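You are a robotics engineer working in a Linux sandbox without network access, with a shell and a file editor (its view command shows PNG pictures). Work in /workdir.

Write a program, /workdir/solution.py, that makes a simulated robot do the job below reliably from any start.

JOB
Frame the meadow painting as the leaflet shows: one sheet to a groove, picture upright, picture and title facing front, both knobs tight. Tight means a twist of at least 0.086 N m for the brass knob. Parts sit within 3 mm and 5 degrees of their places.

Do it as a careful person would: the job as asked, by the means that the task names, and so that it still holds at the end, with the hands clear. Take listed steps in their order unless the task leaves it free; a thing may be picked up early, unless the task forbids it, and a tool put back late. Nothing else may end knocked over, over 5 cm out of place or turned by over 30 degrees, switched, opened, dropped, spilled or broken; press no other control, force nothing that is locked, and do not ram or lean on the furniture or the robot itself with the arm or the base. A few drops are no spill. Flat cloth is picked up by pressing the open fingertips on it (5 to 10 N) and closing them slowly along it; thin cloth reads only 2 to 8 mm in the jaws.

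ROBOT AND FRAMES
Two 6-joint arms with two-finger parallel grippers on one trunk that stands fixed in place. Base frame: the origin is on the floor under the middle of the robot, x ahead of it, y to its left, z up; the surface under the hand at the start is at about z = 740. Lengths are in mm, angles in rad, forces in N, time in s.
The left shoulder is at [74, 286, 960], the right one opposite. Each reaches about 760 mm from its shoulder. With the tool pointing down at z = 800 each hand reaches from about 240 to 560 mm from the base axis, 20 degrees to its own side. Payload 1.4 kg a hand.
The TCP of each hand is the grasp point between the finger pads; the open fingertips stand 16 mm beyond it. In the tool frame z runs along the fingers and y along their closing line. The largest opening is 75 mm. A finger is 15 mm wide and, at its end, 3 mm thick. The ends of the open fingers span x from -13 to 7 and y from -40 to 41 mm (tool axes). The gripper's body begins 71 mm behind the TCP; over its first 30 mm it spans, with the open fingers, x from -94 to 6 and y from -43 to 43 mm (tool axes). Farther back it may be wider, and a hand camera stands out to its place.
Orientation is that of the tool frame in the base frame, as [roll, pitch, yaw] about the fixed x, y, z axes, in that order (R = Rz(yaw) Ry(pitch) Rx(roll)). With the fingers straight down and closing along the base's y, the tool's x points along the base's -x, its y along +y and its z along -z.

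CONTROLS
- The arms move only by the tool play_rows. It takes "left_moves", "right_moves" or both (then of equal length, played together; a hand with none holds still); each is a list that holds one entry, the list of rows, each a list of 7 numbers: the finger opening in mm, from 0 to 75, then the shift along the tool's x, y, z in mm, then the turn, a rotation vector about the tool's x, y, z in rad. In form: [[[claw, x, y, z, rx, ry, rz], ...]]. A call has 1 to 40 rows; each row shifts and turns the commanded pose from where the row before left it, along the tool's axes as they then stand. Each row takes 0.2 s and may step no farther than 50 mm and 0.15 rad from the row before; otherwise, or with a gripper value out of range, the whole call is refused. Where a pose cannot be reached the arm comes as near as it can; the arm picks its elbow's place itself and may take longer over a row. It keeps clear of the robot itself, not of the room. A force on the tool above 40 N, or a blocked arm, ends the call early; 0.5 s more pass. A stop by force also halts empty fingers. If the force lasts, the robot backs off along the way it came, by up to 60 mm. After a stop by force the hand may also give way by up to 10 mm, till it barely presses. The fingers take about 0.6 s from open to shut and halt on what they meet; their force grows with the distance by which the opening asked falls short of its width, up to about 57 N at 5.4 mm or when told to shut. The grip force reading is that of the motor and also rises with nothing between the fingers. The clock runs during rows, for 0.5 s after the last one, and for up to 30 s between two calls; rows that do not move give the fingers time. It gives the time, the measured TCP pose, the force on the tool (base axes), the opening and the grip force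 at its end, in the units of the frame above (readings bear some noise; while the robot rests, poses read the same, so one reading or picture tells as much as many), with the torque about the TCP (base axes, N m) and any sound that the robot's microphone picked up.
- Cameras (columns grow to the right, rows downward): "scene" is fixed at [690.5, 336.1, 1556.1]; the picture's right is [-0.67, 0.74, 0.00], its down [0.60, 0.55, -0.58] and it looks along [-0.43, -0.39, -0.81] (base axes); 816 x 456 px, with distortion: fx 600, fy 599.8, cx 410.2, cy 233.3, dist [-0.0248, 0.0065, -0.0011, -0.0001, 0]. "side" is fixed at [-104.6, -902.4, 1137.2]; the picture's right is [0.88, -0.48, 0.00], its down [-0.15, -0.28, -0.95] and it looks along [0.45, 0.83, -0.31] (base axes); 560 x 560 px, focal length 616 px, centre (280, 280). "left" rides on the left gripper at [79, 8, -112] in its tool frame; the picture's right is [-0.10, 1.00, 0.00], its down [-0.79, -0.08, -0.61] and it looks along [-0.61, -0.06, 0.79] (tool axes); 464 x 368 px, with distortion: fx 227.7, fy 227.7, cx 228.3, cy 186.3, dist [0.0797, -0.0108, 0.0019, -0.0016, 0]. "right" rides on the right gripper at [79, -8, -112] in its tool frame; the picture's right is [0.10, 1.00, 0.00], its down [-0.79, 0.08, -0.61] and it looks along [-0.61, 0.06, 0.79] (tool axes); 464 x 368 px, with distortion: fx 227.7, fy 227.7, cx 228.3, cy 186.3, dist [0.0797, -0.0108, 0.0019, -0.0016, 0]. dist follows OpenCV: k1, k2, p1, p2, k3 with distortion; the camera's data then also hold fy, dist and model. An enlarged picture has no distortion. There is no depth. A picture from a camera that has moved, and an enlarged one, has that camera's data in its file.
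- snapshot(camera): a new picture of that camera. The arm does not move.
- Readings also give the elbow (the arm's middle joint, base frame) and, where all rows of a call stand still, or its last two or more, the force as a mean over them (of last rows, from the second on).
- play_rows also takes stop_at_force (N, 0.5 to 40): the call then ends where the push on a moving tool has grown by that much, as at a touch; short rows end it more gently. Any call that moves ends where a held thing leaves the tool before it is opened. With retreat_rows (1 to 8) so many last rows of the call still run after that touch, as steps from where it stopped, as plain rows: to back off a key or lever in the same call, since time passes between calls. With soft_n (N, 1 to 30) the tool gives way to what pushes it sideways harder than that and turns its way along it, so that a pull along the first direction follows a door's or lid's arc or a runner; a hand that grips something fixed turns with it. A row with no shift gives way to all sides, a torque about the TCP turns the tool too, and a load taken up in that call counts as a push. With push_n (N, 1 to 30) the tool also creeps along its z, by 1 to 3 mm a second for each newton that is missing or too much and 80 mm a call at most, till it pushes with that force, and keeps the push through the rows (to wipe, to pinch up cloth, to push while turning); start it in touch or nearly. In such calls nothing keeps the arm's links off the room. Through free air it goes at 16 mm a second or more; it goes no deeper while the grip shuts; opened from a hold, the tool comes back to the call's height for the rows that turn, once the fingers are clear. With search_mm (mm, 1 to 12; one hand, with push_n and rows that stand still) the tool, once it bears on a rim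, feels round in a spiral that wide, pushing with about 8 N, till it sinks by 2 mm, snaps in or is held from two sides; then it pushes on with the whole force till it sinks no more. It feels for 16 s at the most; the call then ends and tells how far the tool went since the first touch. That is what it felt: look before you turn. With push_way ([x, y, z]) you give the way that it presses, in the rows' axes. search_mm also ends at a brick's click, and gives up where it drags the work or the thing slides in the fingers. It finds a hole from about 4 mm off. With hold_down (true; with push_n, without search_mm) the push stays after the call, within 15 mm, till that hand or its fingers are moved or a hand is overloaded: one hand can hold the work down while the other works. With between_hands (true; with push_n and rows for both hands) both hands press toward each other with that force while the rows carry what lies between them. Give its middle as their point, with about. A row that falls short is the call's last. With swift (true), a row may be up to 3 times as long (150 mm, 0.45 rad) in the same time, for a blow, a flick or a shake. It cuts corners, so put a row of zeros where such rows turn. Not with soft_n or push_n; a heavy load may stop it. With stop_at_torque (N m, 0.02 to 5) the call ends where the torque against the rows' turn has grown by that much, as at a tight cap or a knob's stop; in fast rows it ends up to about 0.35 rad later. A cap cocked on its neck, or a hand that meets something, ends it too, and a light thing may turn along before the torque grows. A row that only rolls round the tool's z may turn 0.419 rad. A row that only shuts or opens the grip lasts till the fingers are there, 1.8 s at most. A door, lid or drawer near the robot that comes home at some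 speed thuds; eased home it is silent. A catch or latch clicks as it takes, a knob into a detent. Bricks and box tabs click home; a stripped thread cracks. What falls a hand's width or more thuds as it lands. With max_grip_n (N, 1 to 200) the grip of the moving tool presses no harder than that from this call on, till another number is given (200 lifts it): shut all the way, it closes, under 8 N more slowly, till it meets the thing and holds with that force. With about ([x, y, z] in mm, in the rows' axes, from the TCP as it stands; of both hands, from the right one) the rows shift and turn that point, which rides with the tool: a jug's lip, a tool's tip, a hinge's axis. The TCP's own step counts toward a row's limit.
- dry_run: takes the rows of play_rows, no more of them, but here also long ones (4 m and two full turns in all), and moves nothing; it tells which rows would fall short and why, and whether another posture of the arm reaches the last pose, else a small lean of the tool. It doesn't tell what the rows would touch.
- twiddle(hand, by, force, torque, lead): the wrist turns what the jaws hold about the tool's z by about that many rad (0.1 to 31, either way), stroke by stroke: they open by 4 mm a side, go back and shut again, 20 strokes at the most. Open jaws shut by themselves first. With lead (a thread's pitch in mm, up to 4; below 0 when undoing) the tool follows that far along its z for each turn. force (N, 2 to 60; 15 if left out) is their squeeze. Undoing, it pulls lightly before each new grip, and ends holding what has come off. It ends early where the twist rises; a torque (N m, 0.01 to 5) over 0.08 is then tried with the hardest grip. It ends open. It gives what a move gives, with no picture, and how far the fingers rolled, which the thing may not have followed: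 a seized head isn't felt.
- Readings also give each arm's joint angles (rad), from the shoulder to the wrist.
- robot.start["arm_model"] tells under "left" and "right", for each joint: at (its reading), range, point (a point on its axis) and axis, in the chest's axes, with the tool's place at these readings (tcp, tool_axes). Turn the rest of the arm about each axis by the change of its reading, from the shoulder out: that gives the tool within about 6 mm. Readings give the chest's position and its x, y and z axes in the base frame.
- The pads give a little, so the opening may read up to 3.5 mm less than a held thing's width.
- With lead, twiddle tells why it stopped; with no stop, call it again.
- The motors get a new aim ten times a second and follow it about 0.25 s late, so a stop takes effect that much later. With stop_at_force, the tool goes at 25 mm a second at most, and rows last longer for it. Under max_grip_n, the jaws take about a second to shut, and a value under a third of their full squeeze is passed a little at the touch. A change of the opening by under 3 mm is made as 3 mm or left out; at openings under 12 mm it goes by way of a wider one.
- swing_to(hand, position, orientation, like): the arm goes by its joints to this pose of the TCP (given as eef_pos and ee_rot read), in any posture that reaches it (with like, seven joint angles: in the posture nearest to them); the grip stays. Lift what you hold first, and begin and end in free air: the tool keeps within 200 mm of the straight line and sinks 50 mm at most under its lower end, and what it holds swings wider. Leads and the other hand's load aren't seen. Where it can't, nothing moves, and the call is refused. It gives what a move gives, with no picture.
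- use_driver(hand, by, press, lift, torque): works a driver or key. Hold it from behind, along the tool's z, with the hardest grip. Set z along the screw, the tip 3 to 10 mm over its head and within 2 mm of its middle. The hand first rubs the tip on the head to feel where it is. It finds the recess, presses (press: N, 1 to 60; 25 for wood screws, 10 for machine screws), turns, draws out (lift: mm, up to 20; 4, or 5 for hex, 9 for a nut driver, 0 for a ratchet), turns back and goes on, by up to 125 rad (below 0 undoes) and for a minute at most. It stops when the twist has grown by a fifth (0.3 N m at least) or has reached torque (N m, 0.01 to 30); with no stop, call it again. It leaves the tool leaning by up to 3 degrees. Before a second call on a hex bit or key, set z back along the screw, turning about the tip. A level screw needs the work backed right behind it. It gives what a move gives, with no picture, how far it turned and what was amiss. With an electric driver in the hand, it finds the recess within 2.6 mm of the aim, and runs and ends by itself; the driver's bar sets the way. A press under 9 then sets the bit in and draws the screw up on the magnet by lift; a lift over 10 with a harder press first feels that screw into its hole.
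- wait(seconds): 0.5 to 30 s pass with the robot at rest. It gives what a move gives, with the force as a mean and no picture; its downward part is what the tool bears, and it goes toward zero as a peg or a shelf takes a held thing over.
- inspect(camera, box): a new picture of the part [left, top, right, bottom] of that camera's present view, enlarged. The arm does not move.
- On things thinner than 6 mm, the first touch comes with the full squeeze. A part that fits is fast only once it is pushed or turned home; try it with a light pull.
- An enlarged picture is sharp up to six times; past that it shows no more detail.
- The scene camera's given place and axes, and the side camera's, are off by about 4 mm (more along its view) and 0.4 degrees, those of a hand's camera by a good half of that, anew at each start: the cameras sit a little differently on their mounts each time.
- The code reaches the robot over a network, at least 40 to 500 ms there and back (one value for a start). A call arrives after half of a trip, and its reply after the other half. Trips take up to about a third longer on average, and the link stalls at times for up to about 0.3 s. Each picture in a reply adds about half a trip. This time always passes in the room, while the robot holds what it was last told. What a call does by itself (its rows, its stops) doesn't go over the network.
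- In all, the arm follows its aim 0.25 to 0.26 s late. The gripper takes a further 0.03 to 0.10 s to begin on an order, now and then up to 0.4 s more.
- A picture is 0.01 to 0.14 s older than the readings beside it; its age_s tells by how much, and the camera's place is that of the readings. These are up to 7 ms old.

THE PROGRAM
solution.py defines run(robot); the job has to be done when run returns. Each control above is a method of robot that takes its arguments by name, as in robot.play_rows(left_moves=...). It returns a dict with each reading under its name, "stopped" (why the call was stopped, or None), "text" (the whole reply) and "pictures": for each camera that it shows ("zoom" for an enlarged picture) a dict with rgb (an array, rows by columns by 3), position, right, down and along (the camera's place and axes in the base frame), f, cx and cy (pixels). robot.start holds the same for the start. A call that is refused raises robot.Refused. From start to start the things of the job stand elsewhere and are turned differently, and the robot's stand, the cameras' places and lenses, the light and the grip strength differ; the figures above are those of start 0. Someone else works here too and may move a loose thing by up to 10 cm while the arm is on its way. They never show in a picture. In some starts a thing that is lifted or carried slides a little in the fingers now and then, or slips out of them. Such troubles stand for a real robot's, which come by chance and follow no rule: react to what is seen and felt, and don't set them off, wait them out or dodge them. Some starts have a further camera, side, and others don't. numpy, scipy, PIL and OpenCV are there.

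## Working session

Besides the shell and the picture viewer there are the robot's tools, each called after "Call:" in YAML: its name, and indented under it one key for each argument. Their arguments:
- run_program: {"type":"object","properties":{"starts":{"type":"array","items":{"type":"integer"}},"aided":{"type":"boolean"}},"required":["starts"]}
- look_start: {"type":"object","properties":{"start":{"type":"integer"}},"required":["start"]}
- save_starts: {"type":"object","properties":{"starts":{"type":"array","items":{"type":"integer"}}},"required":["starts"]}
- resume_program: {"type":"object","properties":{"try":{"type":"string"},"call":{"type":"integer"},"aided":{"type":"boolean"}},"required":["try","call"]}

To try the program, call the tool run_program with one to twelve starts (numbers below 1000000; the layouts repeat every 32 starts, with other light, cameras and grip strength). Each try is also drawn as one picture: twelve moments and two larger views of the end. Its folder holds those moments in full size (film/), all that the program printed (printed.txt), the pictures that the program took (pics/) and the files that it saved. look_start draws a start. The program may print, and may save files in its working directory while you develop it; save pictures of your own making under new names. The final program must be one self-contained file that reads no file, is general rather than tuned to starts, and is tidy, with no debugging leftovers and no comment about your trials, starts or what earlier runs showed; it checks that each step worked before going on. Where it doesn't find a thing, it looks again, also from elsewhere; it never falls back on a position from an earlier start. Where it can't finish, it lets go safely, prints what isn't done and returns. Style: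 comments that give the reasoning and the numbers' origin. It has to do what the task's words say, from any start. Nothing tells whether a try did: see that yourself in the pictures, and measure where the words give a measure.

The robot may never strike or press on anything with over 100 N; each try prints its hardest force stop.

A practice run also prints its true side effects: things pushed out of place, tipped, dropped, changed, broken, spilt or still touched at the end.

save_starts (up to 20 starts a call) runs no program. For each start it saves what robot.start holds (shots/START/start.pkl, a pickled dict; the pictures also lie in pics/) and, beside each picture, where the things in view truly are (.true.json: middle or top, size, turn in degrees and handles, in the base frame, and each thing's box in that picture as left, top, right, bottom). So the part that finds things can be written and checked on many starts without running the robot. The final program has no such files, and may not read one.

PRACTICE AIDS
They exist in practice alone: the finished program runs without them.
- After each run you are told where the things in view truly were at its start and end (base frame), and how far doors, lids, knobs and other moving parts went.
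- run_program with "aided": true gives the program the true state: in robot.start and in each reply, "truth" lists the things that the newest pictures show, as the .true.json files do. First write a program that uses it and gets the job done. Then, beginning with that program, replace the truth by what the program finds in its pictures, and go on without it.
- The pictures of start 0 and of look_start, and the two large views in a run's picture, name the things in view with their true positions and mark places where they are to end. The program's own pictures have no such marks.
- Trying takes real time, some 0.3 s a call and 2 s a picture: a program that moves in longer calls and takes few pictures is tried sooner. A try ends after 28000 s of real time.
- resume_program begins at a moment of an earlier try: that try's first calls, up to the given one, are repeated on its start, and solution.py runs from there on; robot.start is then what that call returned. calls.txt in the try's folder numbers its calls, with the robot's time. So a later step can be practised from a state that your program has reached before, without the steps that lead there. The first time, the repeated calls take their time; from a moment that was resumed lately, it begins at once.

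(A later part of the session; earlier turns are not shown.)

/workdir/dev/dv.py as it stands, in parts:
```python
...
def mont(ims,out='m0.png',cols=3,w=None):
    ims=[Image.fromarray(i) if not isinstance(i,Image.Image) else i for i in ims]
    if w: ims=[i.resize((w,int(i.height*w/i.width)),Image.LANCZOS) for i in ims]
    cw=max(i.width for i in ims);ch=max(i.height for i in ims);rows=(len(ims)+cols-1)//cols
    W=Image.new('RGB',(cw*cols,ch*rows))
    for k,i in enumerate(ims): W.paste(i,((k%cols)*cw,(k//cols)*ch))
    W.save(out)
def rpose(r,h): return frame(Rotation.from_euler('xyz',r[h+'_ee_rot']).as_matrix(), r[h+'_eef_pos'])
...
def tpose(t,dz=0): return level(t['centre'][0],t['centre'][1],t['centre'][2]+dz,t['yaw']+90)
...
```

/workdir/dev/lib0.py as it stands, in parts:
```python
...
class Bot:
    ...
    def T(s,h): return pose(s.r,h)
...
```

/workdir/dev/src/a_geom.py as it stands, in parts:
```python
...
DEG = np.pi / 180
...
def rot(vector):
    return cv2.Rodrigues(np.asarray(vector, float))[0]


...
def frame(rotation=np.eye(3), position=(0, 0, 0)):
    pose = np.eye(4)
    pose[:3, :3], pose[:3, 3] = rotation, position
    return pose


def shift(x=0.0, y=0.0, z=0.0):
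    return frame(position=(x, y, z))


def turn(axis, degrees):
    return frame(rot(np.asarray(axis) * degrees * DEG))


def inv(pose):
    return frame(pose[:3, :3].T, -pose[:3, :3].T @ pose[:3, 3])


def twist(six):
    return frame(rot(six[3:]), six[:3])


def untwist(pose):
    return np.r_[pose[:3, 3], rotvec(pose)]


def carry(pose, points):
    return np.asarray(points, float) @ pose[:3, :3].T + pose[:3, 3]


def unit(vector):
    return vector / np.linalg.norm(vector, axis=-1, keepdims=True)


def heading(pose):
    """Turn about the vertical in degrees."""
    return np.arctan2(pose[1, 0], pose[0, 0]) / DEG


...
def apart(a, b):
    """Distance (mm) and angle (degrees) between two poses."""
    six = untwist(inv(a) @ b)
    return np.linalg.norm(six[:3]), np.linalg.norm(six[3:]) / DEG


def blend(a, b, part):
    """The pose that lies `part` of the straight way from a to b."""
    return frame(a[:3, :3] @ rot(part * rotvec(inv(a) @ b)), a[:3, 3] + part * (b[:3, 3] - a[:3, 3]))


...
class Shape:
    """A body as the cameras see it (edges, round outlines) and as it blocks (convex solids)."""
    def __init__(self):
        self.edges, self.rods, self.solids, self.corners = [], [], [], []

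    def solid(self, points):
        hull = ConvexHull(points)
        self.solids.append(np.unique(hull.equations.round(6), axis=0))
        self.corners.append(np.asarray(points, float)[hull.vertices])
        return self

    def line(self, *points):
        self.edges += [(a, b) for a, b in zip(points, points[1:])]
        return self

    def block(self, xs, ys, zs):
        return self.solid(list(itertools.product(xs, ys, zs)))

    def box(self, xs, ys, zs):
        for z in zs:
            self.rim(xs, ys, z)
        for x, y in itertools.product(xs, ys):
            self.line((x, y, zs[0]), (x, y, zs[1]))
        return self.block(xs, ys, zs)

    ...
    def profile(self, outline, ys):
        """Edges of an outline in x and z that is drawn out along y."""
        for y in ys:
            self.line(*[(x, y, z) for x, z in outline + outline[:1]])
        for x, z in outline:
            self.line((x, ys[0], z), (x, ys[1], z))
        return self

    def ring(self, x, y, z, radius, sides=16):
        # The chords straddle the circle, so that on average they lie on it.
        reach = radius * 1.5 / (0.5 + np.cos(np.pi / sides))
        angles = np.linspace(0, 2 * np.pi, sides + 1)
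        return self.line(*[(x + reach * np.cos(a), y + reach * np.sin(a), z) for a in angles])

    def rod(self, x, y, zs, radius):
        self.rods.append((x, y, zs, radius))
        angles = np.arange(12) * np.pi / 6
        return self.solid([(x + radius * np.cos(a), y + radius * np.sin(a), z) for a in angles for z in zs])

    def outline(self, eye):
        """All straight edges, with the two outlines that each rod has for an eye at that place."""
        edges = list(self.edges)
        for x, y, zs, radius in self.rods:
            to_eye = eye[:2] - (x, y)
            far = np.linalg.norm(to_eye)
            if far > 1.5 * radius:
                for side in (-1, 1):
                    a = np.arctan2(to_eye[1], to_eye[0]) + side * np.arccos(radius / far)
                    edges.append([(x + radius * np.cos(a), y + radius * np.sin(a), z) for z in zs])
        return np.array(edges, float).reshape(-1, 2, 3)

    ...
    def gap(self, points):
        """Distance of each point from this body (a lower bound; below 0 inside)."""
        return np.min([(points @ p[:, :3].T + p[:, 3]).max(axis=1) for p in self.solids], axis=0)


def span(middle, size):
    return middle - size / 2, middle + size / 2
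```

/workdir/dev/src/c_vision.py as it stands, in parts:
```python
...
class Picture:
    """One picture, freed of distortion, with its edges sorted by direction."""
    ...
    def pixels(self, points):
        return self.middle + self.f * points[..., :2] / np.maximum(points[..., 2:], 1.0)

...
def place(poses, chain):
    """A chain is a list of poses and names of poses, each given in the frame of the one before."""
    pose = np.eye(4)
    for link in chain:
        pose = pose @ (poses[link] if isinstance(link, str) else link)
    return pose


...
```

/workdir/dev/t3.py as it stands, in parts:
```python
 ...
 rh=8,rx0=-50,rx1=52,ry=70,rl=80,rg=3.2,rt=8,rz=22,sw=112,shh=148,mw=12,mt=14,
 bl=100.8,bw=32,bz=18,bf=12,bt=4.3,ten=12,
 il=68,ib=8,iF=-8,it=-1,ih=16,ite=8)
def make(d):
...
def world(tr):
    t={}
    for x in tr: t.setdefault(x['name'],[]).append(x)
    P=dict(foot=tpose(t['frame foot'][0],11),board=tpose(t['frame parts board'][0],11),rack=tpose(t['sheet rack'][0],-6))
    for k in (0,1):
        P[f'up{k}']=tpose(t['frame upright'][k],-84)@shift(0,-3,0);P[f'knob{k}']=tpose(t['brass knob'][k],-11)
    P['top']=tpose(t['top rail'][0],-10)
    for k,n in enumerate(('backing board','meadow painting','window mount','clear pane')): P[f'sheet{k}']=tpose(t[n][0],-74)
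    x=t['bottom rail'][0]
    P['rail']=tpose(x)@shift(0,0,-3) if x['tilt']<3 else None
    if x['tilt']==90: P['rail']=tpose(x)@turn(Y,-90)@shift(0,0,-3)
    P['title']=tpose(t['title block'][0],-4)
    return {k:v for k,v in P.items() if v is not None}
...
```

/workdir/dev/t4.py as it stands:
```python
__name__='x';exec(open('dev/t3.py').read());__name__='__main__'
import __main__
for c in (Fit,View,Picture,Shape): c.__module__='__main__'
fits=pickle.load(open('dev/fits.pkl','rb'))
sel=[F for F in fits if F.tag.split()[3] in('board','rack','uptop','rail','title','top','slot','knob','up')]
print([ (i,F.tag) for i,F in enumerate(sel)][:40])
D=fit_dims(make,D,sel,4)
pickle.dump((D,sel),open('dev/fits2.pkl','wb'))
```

View /workdir/m0.png

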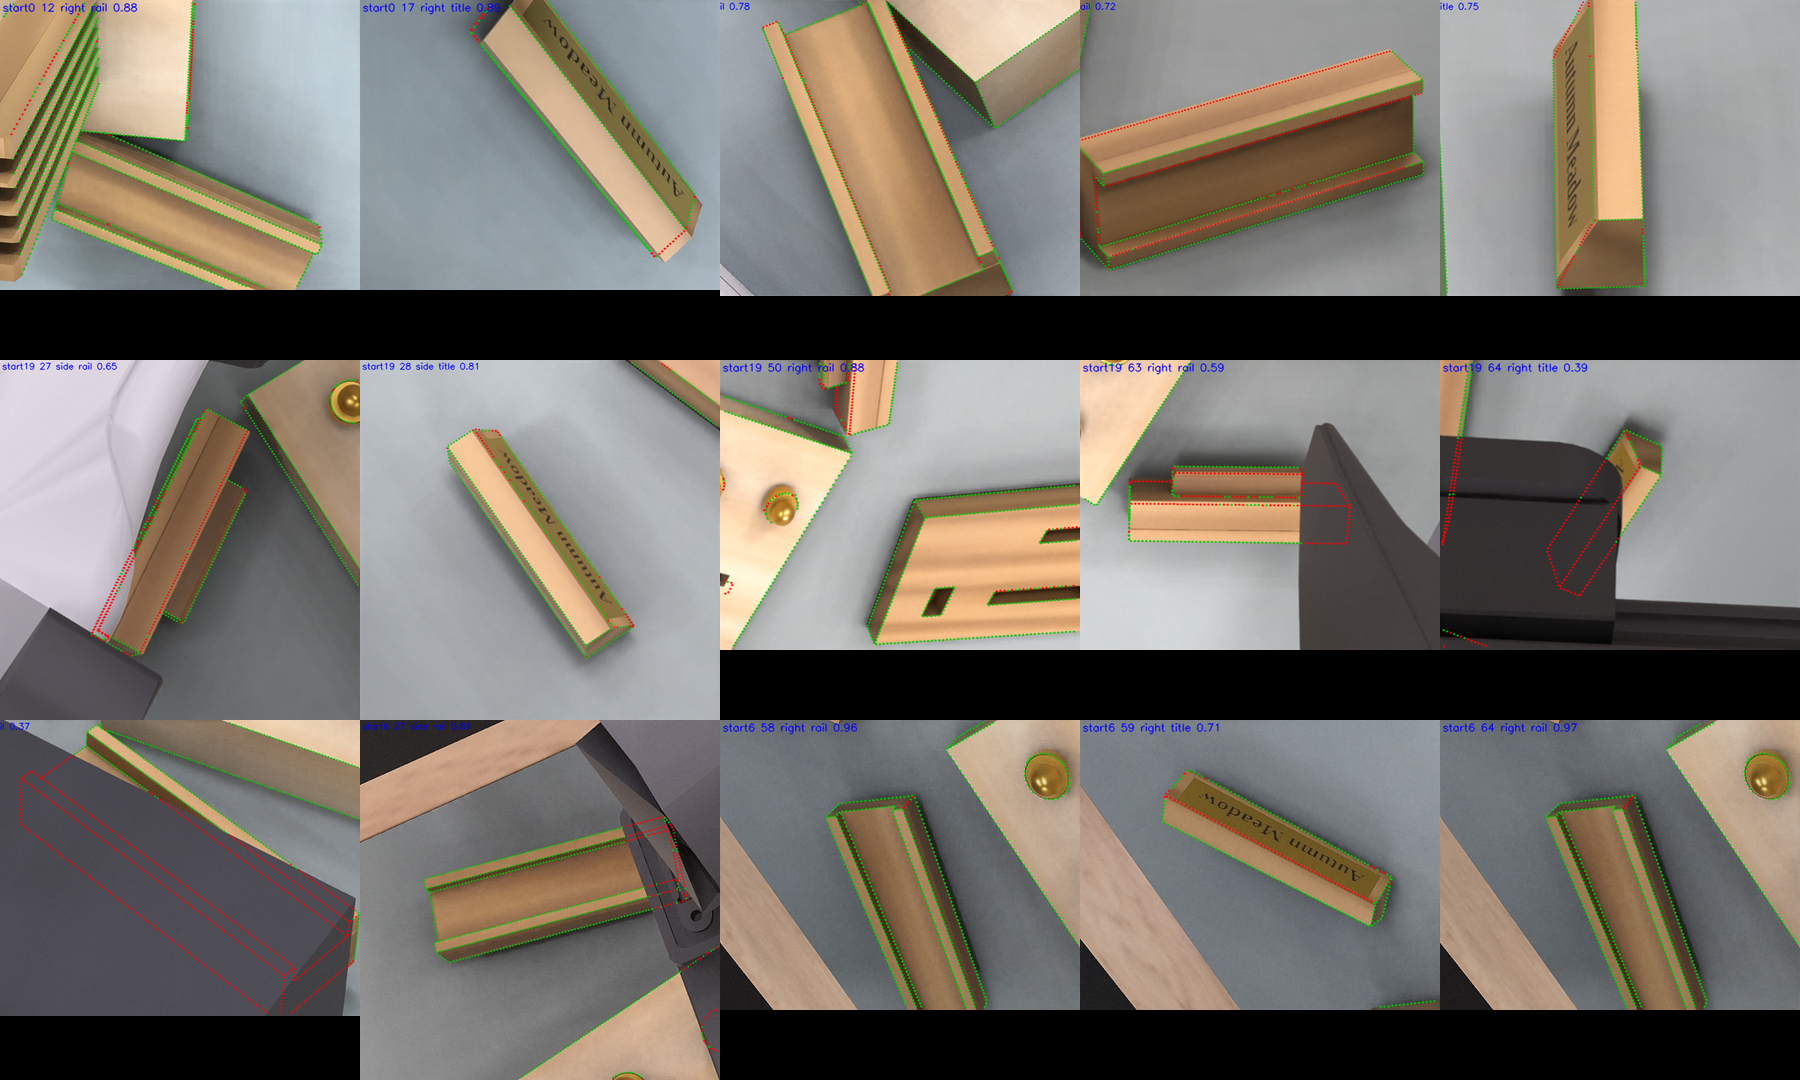

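```bash
cd /workdir; sed -i 's/bl=100.8,bw=32,bz=18,bf=12,bt=4.3,ten=12/bl=100.6,bw=32,bz=20,bf=14,bt=4.35,ten=10/; s/it=-1,ih=16,ite=8/it=-1,ih=14,ite=10/' dev/t3.py
sed -i 's/shift(0,0,-3)/shift(0,0,-5)/g; s/tpose(t\[.title block.\]\[0\],-4)/tpose(t["title block"][0],-2)/' dev/t3.py
python3 dev/t3.py | tail -1; python3 dev/t4.py | tail -1 | grep -o "bl=.*"
cat > dev/src/d_kin.py <<'EOF'


# ---------------------------------------------------------------------------
# The arm's kinematics
# ---------------------------------------------------------------------------

JOINTS = [0, 1, 3, 4, 5, 6]  # the readings list seven joints; the third is a dummy


def wrap(angle):
    return (angle + np.pi) % (2 * np.pi) - np.pi


class Kinematics:
    """A turret, three joints in one upright plane, and a yaw and a roll joint whose axes meet."""

    def __init__(self, start, hand):
        model = start["arm_model"][hand]
        chest = frame(np.array(start["chest axes"]).T, start["chest position"])
        self.at, self.range = np.array(model["at"])[JOINTS], np.array(model["range"])[JOINTS]
        self.points = carry(chest, np.array(model["point"])[JOINTS])
        self.axes = unit(np.array(model["axis"])[JOINTS] @ chest[:3, :3].T)
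        self.tool = chest @ frame(Rotation.from_matrix(np.array(model["tool_axes"]).T).as_matrix(), model["tcp"])
        self.outward = np.cross(self.axes[1], Z)
        self.wrist = self.points[5] + self.axes[5] * ((self.points[4] - self.points[5]) @ self.axes[5])

    def forward(self, joints):
        """The tool's pose, and a point and the direction of each joint's axis."""
        pose, points, axes = np.eye(4), [], []
        for point, axis, angle in zip(self.points, self.axes, joints - self.at):
            points.append(carry(pose, point))
            axes.append(pose[:3, :3] @ axis)
            rotation = rot(axis * angle)
            pose = pose @ frame(rotation, point - rotation @ point)
        return pose @ self.tool, np.array(points), np.array(axes)

    def jacobian(self, joints):
        """Shift and turn of the tool along its own axes for each joint's turn."""
        pose, points, axes = self.forward(joints)
        return np.vstack([(np.cross(axes, pose[:3, 3] - points) @ pose[:3, :3]).T, (axes @ pose[:3, :3]).T])

    def inverse(self, poses):
        """Joint angles (elbow up) for a stack of tool poses; NaN where a pose is out of reach."""
        moved = np.reshape(poses, (-1, 4, 4)) @ inv(self.tool)
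        base, normal, yaw, roll = self.points[0], self.axes[1], self.axes[4], self.axes[5]
        wrist = moved[:, :3, :3] @ self.wrist + moved[:, :3, 3] - base
        swing = np.arctan2(wrist @ normal, wrist @ self.outward)
        back = Rotation.from_rotvec(-swing[:, None] * Z).as_matrix()
        rest = back @ moved[:, :3, :3]

        def flat(vector):  # in the arm's plane, a joint's turn is a product of complex numbers
            return vector @ Z + 1j * (vector @ self.outward)

        straight = np.cross(yaw, normal) * np.sign(np.cross(yaw, normal) @ roll)
        aside = np.cross(yaw, straight)
        lean_out = np.arcsin(np.clip(rest @ roll @ aside, -1, 1)) - np.arcsin(roll @ aside)
        pitch = np.angle(flat(rest @ roll) / flat(straight))
        upper, lower, palm = (flat(b - a) for a, b in zip(self.points[1:4], [*self.points[2:4], self.wrist]))
        reach = (flat(np.einsum("nij,nj->ni", back, wrist)) - flat(self.points[1] - base) - palm * np.exp(1j * pitch))
        cosine = (np.abs(reach) ** 2 - abs(upper) ** 2 - abs(lower) ** 2) / (2 * abs(upper) * abs(lower))
        elbow = np.arccos(np.where(np.abs(cosine) < 1, cosine, np.nan)) - np.angle(lower / upper)
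        shoulder = wrap(np.angle(reach) - np.angle(upper + lower * np.exp(1j * np.nan_to_num(elbow))))
        rest = (Rotation.from_rotvec(-lean_out[:, None] * yaw) * Rotation.from_rotvec(-pitch[:, None] * normal)
                * Rotation.from_matrix(rest)).as_rotvec()
        turns = np.c_[swing * np.sign(self.axes[0, 2]), shoulder, elbow, pitch - shoulder - elbow, lean_out,
                      rest @ roll]
        middle = self.range.mean(axis=1)
        return middle + wrap(self.at + turns - middle)

    def room(self, joints):
        """How far (rad) the joints are from their nearest end; below 0 if past it or out of reach."""
        return np.nan_to_num(np.minimum(joints - self.range[:, 0], self.range[:, 1] - joints).min(axis=-1), nan=-1.0)
EOF
cat > dev/t6.py <<'EOF'
for f in ('src/a_geom','src/c_vision','src/d_kin','dv'): exec(open(f'dev/{f}.py').read())
s=pickle.load(open('shots/3/start.pkl','rb'))
for h in ('left','right'):
    K=Kinematics(s,h);rg=np.random.default_rng(0)
    Q=K.at+rg.uniform(-.6,.6,(200,6));P=np.array([K.forward(q)[0] for q in Q])
    t=time.time();Q2=K.inverse(P);print(np.nanmax(np.abs(Q2-Q),0)*1000,np.isnan(Q2).any(1).sum(),time.time()-t)
    print(np.linalg.norm(np.diff(np.r_[K.points[1:4],[K.wrist]],axis=0),axis=1),carry(inv(K.tool),K.wrist),K.tool[:3,:3].T@K.axes[5])
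EOF
python3 dev/t6.py
```

```text
120
bl=100.54(0.07) bw=31.81(0.03) bz=19.87(0.03) bf=14.09(0.03) bt=4.33(0.01) ten=9.99(0.04) il=68.36(0.10) ib=8.47(0.17) iF=-7.58(0.17) it=-0.51(0.17) ih=14.60(0.07) ite=9.86(0.18)
[0.17 0.04 0.12 0.09 0.16 0.18] 0 0.002232074737548828
[264.03 252.2   74.04] [ -44.02   -0.02 -166.32] [-0. -0. -1.]
[0.15 0.02 0.04 0.08 0.13 0.15] 0 0.0017049312591552734
[263.96 252.24  73.95] [ -43.95    0.01 -166.32] [0. 0. 1.]
```

```bash
cd /workdir
cat > dev/src/b_shapes.py <<'EOF'


# ---------------------------------------------------------------------------
# The kit, measured in enlarged pictures. All bodies have x toward the back of
# the frame, y to its left and z up.
# ---------------------------------------------------------------------------

TABLE_Z = 740.0
FOOT_Z, BOARD_Z, RACK_Z = 762.0, 761.0, 749.0  # top faces, which hold the origins of these three
FRAME_X = 14.0  # plane of the frame on the foot
POST_Y = 64.0
POST_HEIGHT, STUD_HEIGHT = 157.0, 28.0
RAIL_FLOOR = 14.0  # the sheets stand on the floor of the bottom rail's channel
GROOVE_PITCH, GROOVE_WIDTH = 6.2, 3.1
SHEET_WIDTH, SHEET_HEIGHT = 112.0, 148.0
TOP_HEIGHT = 20.0
SHEETS = ["backing board", "meadow painting", "window mount", "clear pane"]  # from the rear groove to the front one
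POSTS, KNOBS = ["first upright", "second upright"], ["first knob", "second knob"]


def foot_shape():
    shape = Shape().box(span(0, 96), span(0, 190), (-20, 0))
    for side in (-1, 1):
        shape.rim(span(FRAME_X, 22.8), span(side * POST_Y, 12.8), 0)
    return shape.rim(span(FRAME_X, 10.8), span(0, 60.8), 0).rim(span(-29, 8.8), span(0, 40.8), 0)


def board_shape():
    shape = Shape().box(span(0, 190), span(0, 260), (-20.7, 0))
    return shape.rim(span(0, 8.8), span(85, 40.8), 0).rim(span(45, 10.8), span(-65, 60.8), 0)


def rack_shape():
    shape = Shape().box(span(0, 160), span(0, 280), (-8, 0))
    for x, y, side in itertools.product((-50, 52), (-70, 70), (-1, 1)):
        shape.box(span(x + side * 5.5, 8), span(y, 80), (0, 22))
    return shape


def post_shape():
    """Origin on the shoulder above the tenon; the grooves face +y."""
    shape, top = Shape(), POST_HEIGHT
    shape.block((-16, 16), (-7, 7), (0, top)).box((-11, 11), (-6, 6), (-14.5, 0))
    shape.rod(0, 0, (top, top + STUD_HEIGHT - 1), 2.4).rim((-16, 16), (-7, 7), top)
    shape.line((-16, 13, 0), (-16, -7, 0), (16, -7, 0), (16, 13, 0))
    walls = [-16] + [k * GROOVE_PITCH + s * GROOVE_WIDTH / 2 for k in (-1.5, -0.5, 0.5, 1.5) for s in (-1, 1)] + [16]
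    for a, b in zip(walls[::2], walls[1::2]):
        # The last 4 mm of each rib are bevelled as a lead-in for the sheets.
        shape.block((a, b), (7, 13), (0, top - 2)).line((a, 13, top - 4), (a, 13, 0), (b, 13, 0), (b, 13, top - 4))
    return shape.line((-16, -7, 0), (-16, -7, top)).line((16, -7, 0), (16, -7, top))


def rail_shape():
    """Origin on the shoulder above the tenon."""
    ys = span(0, 100.6)
    half = [(16, 0), (16, 20), (11.7, 20), (11.7, RAIL_FLOOR)]
    shape = Shape().profile(half + [(-x, z) for x, z in half[::-1]], ys).box((-5, 5), (-30, 30), (-8.5, 0))
    return shape.block((-16, 16), ys, (0, RAIL_FLOOR)).block((-16, -11.7), ys, (0, 20)).block((11.7, 16), ys, (0, 20))


def top_shape():
    """Origin under the middle; the channel for the sheets opens downward."""
    ys = span(0, 142)
    half = [(11.7, 6), (11.7, 0), (16, 0), (16, TOP_HEIGHT)]
    shape = Shape().profile(half + [(-x, z) for x, z in half[::-1]], ys).block((-16, 16), ys, (6, TOP_HEIGHT))
    shape.block((-16, -11.7), ys, (0, 6.5)).block((11.7, 16), ys, (0, 6.5))
    return shape.ring(0, -POST_Y, TOP_HEIGHT, 3.15, 8).ring(0, POST_Y, TOP_HEIGHT, 3.15, 8)


def title_shape():
    """Origin on the shoulder above the tenon; the plate is on the sloping face."""
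    section, ys = [(-8, 0), (8, 0), (8, 14.3), (-0.9, 14.3)], span(0, 68)
    shape = Shape().profile(section, ys).solid([(x, y, z) for x, z in section for y in ys])
    return shape.box((-4, 4), (-20, 20), (-8.5, 0))


def knob_shape():
    """Origin under the middle: a knurled collar with a ball on it."""
    return Shape().rod(0, 0, (1.5, 10), 8.9).ring(0, 0, 10, 8.9).ball((0, 0, 15.3), 6.3)


def sheet_shape():
    """Origin under the middle of the lower edge."""
    return Shape().box((-1, 1), span(0, SHEET_WIDTH), (0, SHEET_HEIGHT))


SHAPES = {"foot": foot_shape(), "board": board_shape(), "rack": rack_shape(), "bottom rail": rail_shape(),
          "top rail": top_shape(), "title block": title_shape(),
          **dict.fromkeys(POSTS, post_shape()), **dict.fromkeys(KNOBS, knob_shape()),
          **dict.fromkeys(SHEETS, sheet_shape())}

# Where the board and the rack keep their parts.
STORED = {POSTS[0]: ("board", shift(62, 85)), POSTS[1]: ("board", shift(62, 15)),
          KNOBS[0]: ("board", shift(-62, 105)), KNOBS[1]: ("board", shift(-62, 60)),
          "top rail": ("board", shift(-58, -45)),
          **{name: ("rack", shift(x, y)) for name, (x, y) in zip(SHEETS, [(52, -70), (52, 70), (-50, -70), (-50, 70)])}}
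EOF
python3 - <<'EOF'
p='/workdir/dev/src/a_geom.py';s=open(p).read()
s=s.replace("self.edges, self.rods, self.solids, self.corners = [], [], [], []","self.edges, self.rods, self.balls, self.solids, self.corners = [], [], [], [], []")
s=s.replace('''    def outline(self, eye):
        """All straight edges, with the two outlines that each rod has for an eye at that place."""
        edges = list(self.edges)
''','''    def ball(self, middle, radius):
        self.balls.append((np.array(middle, float), radius))
        ways = np.array([w for w in itertools.product((-1, 0, 1), repeat=3) if any(w)], float)
        return self.solid(middle + 0.97 * radius * unit(ways))

    def outline(self, eye):
        """All straight edges, and the outlines that the rods and balls have for an eye at that place."""
        edges = list(self.edges)
        for middle, radius in self.balls:
            across = np.linalg.svd([eye - middle])[2][1:]
            angles = np.linspace(0, 2 * np.pi, 17)
            rim = middle + 1.01 * radius * np.c_[np.cos(angles), np.sin(angles)] @ across
            edges += zip(rim, rim[1:])
''')
open(p,'w').write(s)
EOF
cat > dev/probe1.py <<'EOF'
DOWN=np.diag([-1.,1,-1,1])
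def rows_between(A,B,claw,step=30,ang=0.12):
    n=max(1,int(np.ceil(max(apart(A,B)[0]/step,apart(A,B)[1]*DEG/ang))))
    P=[blend(A,B,k/n) for k in range(n+1)]
    return [[float(claw),*map(float,untwist(inv(a)@b))] for a,b in zip(P,P[1:])],P
HP=np.array([(x,y,z) for x in(-13,7) for y in(-41,41) for z in(16,)]+[(x,y,z) for x in(-95,-45,8) for y in(-60,0,60) for z in(-70,-101)]+[(x,y,z) for x in(-50,8) for y in(-50,50) for z in(-30,)]+[(95,y,z) for y in(-25,25) for z in(-95,-130)]+[(x,y,-200) for x in(-100,10) for y in(-45,45)])
def run(robot):
    t={}
    for x in robot.start['truth']: t.setdefault(x['name'],[]).append(x)
    foot=tpose(t['frame foot'][0],11);board=tpose(t['frame parts board'][0],11);rack=tpose(t['sheet rack'][0],-6)
    obs=[(Shape().block((30,95),(-5,110),(0,190)),board),(Shape().block((-60,60),(-130,130),(0,150)),rack),(Shape().block((0,999),(-900,900),(0,45)),shift(0,0,740))]
    lx=t['frame leaflet'][0]['centre'][0] if 'frame leaflet' in t else foot[0,3]+220
    obs.append((Shape().solid([(x,y,z) for x,z in((lx-120,740),(lx+30,1020),(999,1020),(999,740)) for y in(-900,900)]),np.eye(4)))
    def free(G): P=carry(G,HP);return min(s.gap(carry(inv(T),P)).min() for s,T in obs)>22 and P[:,0].min()>150
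    K={h:Kinematics(robot.start,h) for h in('left','right')};cmd={h:rpose(robot.start,h) for h in K};log=[];last=[robot.start]
    def go(h,G,check=True):
        rows,P=rows_between(cmd[h],G,75)
        Q=K[h].inverse(np.array(P))
        if K[h].room(Q)[1:].min()<0.04 or np.abs(np.diff(Q,axis=0)).max()>0.3 or len(rows)>38 or (check and not all(free(p) for p in P[1:])): return False
        r=robot.play_rows(**{h+'_moves':[rows+[[75,0,0,0,0,0,0]]]});last[0]=r;cmd[h]=G
        if r['stopped'] or apart(rpose(r,h),G)[0]>6: print('off',r['stopped'],apart(rpose(r,h),G),r['text'][-200:]);cmd[h]=rpose(r,h)
        return True
    def snap(h,tag,cam=None,box=None):
        p=robot.inspect(camera=cam or h,box=box)['pictures']['zoom'] if box else robot.snapshot(camera=h)['pictures'][h]
        log.append(dict(tag=tag,cam=cam or h,hand=h,pic=p,cmd=cmd[h],r={k:v for k,v in last[0].items() if k not in('pictures','text','truth')}))
    park={'left':shift(230,400,1010)@DOWN,'right':shift(230,-430,1015)@DOWN}
    for h in K: go(h,shift(0,0,1005-cmd[h][2,3])@cmd[h],False);print(go(h,park[h],False))
    if abs(foot[0,3]-380)<1:
        side=Picture(robot.start['pictures']['side'])
        for a in (-30,60,15):
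          for claw in (75,10):
            G=shift(260,-330,1000)@turn(side.pose[:3,0],-12)@turn(Z,a)@DOWN
            if not go('right',G,False): print('no',a);continue
            robot.play_rows(right_moves=[[[claw,0,0,0,0,0,0]]*5])
            u=side.pixels(carry(inv(side.pose)@G,[-20,0,-70]));snap('right','hand','side',[int(max(0,u[0]-115)),int(max(0,u[1]-115)),int(u[0]+115),int(u[1]+115)])
        go('right',park['right'],False)
    rg=np.random.default_rng(1)
    for h in K:
        M=inv(rpose(robot.start,h))@Picture(robot.start['pictures'][h]).pose;n=0;s=1 if h=='left' else -1
        for it in range(60000):
            tilt=rot(np.r_[rg.uniform(-1,1,2)*0.9*rg.random(),0])
            G=frame(tilt@turn(Z,rg.uniform(-120,120))[:3,:3]@DOWN[:3,:3],(rg.uniform(250,520),s*rg.uniform(-150,420),rg.uniform(810,1090) if n%2 else rg.uniform(810,900)+it/100))
            c=carry(inv(G@M),[foot[:3,3],(board if s<0 else rack)[:3,3]]);u=c[:,:2]/c[:,2:]
            if not((c[:,2]>100)&(np.abs(u[:,0])<.6)&(u[:,1]<-.05)&(u[:,1]>-.65)).any() or not free(G) or not go(h,G): continue
            snap(h,'err');n+=1
            if n%9==0:
                for d in ([15,0,0,0,0,0],[-15,0,0,0,0,0],[0,15,0,0,0,0],[0,-15,0,0,0,0],[0,0,0,0,0,.1],[0,0,0,0,0,-.1],[0,0,0,.1,0,0],[0,0,0,-.1,0,0]):
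                    if go(h,G@twist(np.array(d,float))): go(h,G);snap(h,f'hys{n}')
            if n>=28: break
        print(h,n)
        for it in range(200):
            if go(h,park[h],False if cmd[h][2,3]>995 else True): break
            go(h,shift(rg.uniform(-40,20),rg.uniform(-20,20),30)@cmd[h])
    pickle.dump(dict(start=robot.start,log=log),open('log.pkl','wb'))
EOF
cat dev/src/[a-d]_*.py dev/dv.py dev/probe1.py > solution.py; python3 -c "import solution"
```

```text
(no output)
```

Call:
run_program:
  starts: [0,7,8]
  aided: true

```text
start 0: the program ran to its end; ended at 333 s after 278 calls; force stops 0; side effects: none; picture: runs/007_start0/film.png
truly, at the start (base frame, mm): frame foot middle [380.0, -136.0, 751.0], turned -88.0 degrees; frame upright middle [427.0, -351.0, 845.0], turned -91.0 degrees; frame upright middle [425.0, -421.0, 845.0], turned -91.0 degrees; bottom rail middle [492.0, -307.0, 755.0], turned 71.0 degrees; top rail middle [304.0, -481.0, 771.0], turned -91.0 degrees; title block middle [203.0, -118.0, 752.0], turned -130.0 degrees; clear pane middle [322.0, 197.0, 823.0], turned -87.0 degrees; window mount middle [325.0, 57.0, 823.0], turned -87.0 degrees; meadow painting middle [424.0, 202.0, 823.0], turned -87.0 degrees; backing board middle [431.0, 62.0, 823.0], turned -87.0 degrees; brass knob middle [303.0, -331.0, 772.0], turned -91.0 degrees; brass knob middle [302.0, -376.0, 772.0], turned -91.0 degrees; sheet rack middle [374.0, 130.0, 755.0], turned -87.0 degrees; frame parts board middle [363.0, -437.0, 750.0], turned -91.0 degrees; frame leaflet middle [635.0, -140.0, 873.0], turned -90.0 degrees
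truly, at the end (base frame, mm): frame foot middle [380.0, -136.0, 751.0], turned -88.0 degrees; frame upright middle [427.0, -351.0, 845.0], turned -91.0 degrees; frame upright middle [425.0, -421.0, 845.0], turned -91.0 degrees; bottom rail middle [492.0, -307.0, 755.0], turned 71.0 degrees; top rail middle [304.0, -481.0, 771.0], turned -91.0 degrees; title block middle [203.0, -118.0, 752.0], turned -130.0 degrees; clear pane middle [322.0, 197.0, 823.0], turned -87.0 degrees; window mount middle [325.0, 57.0, 823.0], turned -87.0 degrees; meadow painting middle [424.0, 202.0, 823.0], turned -87.0 degrees; backing board middle [431.0, 62.0, 823.0], turned -87.0 degrees; brass knob middle [303.0, -331.0, 772.0], turned -91.0 degrees; brass knob middle [302.0, -376.0, 772.0], turned -91.0 degrees; frame parts board middle [363.0, -437.0, 750.0], turned -91.0 degrees; sheet rack middle [374.0, 130.0, 755.0], turned -87.0 degrees
True
True
left 28
right 28

start 7: the program ran to its end; ended at 357 s after 264 calls; force stops 0; side effects: none; picture: runs/007_start7/film.png
truly, at the start (base frame, mm): frame foot middle [382.0, -61.0, 751.0], turned -83.0 degrees; frame upright middle [403.0, -249.0, 845.0], turned -88.0 degrees; frame upright middle [405.0, -319.0, 845.0], turned -88.0 degrees; bottom rail middle [245.0, -129.0, 755.0], turned -25.0 degrees; top rail middle [287.0, -386.0, 771.0], turned -88.0 degrees; title block middle [248.0, 7.0, 752.0], turned -161.0 degrees; clear pane middle [339.0, 291.0, 823.0], turned -89.0 degrees; window mount middle [338.0, 151.0, 823.0], turned -89.0 degrees; meadow painting middle [441.0, 293.0, 823.0], turned -89.0 degrees; backing board middle [444.0, 153.0, 823.0], turned -89.0 degrees; brass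 knob middle [279.0, -236.0, 772.0], turned -88.0 degrees; brass knob middle [280.0, -281.0, 772.0], turned -88.0 degrees; frame parts board middle [344.0, -339.0, 750.0], turned -88.0 degrees; sheet rack middle [389.0, 222.0, 755.0], turned -89.0 degrees; frame leaflet middle [630.0, -11.0, 873.0], turned -90.0 degrees
truly, at the end (base frame, mm): frame foot middle [465.0, -72.0, 751.0], turned -85.0 degrees; frame upright middle [403.0, -249.0, 845.0], turned -88.0 degrees; frame upright middle [405.0, -319.0, 845.0], turned -88.0 degrees; bottom rail middle [245.0, -129.0, 755.0], turned -25.0 degrees; top rail middle [287.0, -386.0, 771.0], turned -88.0 degrees; title block middle [248.0, 7.0, 752.0], turned -161.0 degrees; clear pane middle [339.0, 291.0, 823.0], turned -89.0 degrees; window mount middle [338.0, 151.0, 823.0], turned -89.0 degrees; meadow painting middle [441.0, 293.0, 823.0], turned -89.0 degrees; backing board middle [444.0, 153.0, 823.0], turned -89.0 degrees; brass knob middle [279.0, -236.0, 772.0], turned -88.0 degrees; brass knob middle [280.0, -281.0, 772.0], turned -88.0 degrees; frame parts board middle [344.0, -339.0, 750.0], turned -88.0 degrees; sheet rack middle [389.0, 222.0, 755.0], turned -89.0 degrees
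True
True
left 28
right 28

start 8: the program ran to its end; ended at 289 s after 249 calls; force stops 0; side effects: none; picture: runs/007_start8/film.png
truly, at the start (base frame, mm): frame foot middle [442.0, 3.0, 751.0], turned -101.0 degrees; frame upright middle [477.0, -182.0, 845.0], turned -90.0 degrees; frame upright middle [477.0, -252.0, 845.0], turned -90.0 degrees; bottom rail middle [553.0, -301.0, 755.0], turned -71.0 degrees; top rail middle [357.0, -315.0, 771.0], turned -90.0 degrees; title block middle [270.0, -220.0, 752.0], turned -23.0 degrees; clear pane middle [380.0, 339.0, 823.0], turned -88.0 degrees; window mount middle [381.0, 199.0, 823.0], turned -88.0 degrees; meadow painting middle [482.0, 343.0, 823.0], turned -88.0 degrees; backing board middle [488.0, 203.0, 823.0], turned -88.0 degrees; brass knob middle [353.0, -165.0, 772.0], turned -90.0 degrees; brass knob middle [353.0, -210.0, 772.0], turned -90.0 degrees; sheet rack middle [432.0, 271.0, 755.0], turned -88.0 degrees; frame parts board middle [415.0, -270.0, 750.0], turned -90.0 degrees; frame leaflet middle [675.0, -11.0, 873.0], turned -90.0 degrees
truly, at the end (base frame, mm): frame foot middle [442.0, 3.0, 751.0], turned -101.0 degrees; frame upright middle [477.0, -182.0, 845.0], turned -90.0 degrees; frame upright middle [477.0, -252.0, 845.0], turned -90.0 degrees; bottom rail middle [553.0, -301.0, 755.0], turned -71.0 degrees; top rail middle [357.0, -315.0, 771.0], turned -90.0 degrees; title block middle [270.0, -220.0, 752.0], turned -23.0 degrees; clear pane middle [380.0, 339.0, 823.0], turned -88.0 degrees; window mount middle [381.0, 199.0, 823.0], turned -88.0 degrees; meadow painting middle [482.0, 343.0, 823.0], turned -88.0 degrees;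 backing board middle [488.0, 203.0, 823.0], turned -88.0 degrees; brass knob middle [353.0, -165.0, 772.0], turned -90.0 degrees; brass knob middle [353.0, -210.0, 772.0], turned -90.0 degrees; sheet rack middle [432.0, 271.0, 755.0], turned -88.0 degrees; frame parts board middle [415.0, -270.0, 750.0], turned -90.0 degrees
True
True
left 28
off None (np.float64(6.28867426752804), np.float64(0.307151916098376)) right_elbow: [207.9, -141.0, 1135.1]
right joints allow a turn about the tool's z of: [1.047, -0.524]
chest position: [0.1, -0.1, 960.1]
chest axes: [[1.0, 0.0, 0.0], [0.0, 1.0, 0.0], [0.0, 0.0, 1.0]]
off None (np.float64(8.870391109660705), np.float64(0.6956151761421167)) right_elbow: [245.0, -146.0, 1104.9]
right joints allow a turn about the tool's z of: [1.396, -2.793]
chest position: [0.1, -0.1, 960.1]
chest axes: [[1.0, 0.0, 0.0], [0.0, 1.0, 0.0], [0.0, 0.0, 1.0]]
right 28
```

```bash
cd /workdir; cat > dev/t7.py <<'EOF'
import glob
for f in sorted(glob.glob('dev/src/[a-d]_*.py'))+['dev/dv.py']: exec(open(f).read())
R=pickle.load(open('runs/007_start0/log.pkl','rb'));ims=[]
for e in R['log'][:6]:
    if e['tag']!='hand': continue
    p=Picture(e['pic']);H=rpose(e['r'],'right');im=cv2.convertScaleAbs(p.rgb,alpha=1.7)
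    def L(a,b,c):
        u=p.pixels(carry(inv(p.pose)@H,[a,b])).round().astype(int);cv2.line(im,tuple(u[0]),tuple(u[1]),c,1,cv2.LINE_AA)
    if len(ims) in(0,1):
        for x in range(-120,101,20): L((x,0,20),(x,0,-200),(255,0,0) if x==0 else (255,255,0))
        for z in range(20,-201,-20): L((-120,0,z),(100,0,z),(255,0,0) if z==0 else (255,255,0))
    elif len(ims) in (2,3):
        for y in range(-80,81,20): L((0,y,20),(0,y,-200),(255,0,0) if y==0 else (255,255,0))
        for z in range(20,-201,-20): L((0,-80,z),(0,80,z),(255,0,0) if z==0 else (255,255,0))
    ims.append(im)
mont(ims,cols=3)
EOF
python3 dev/t7.py
```

```text
(no output)
```

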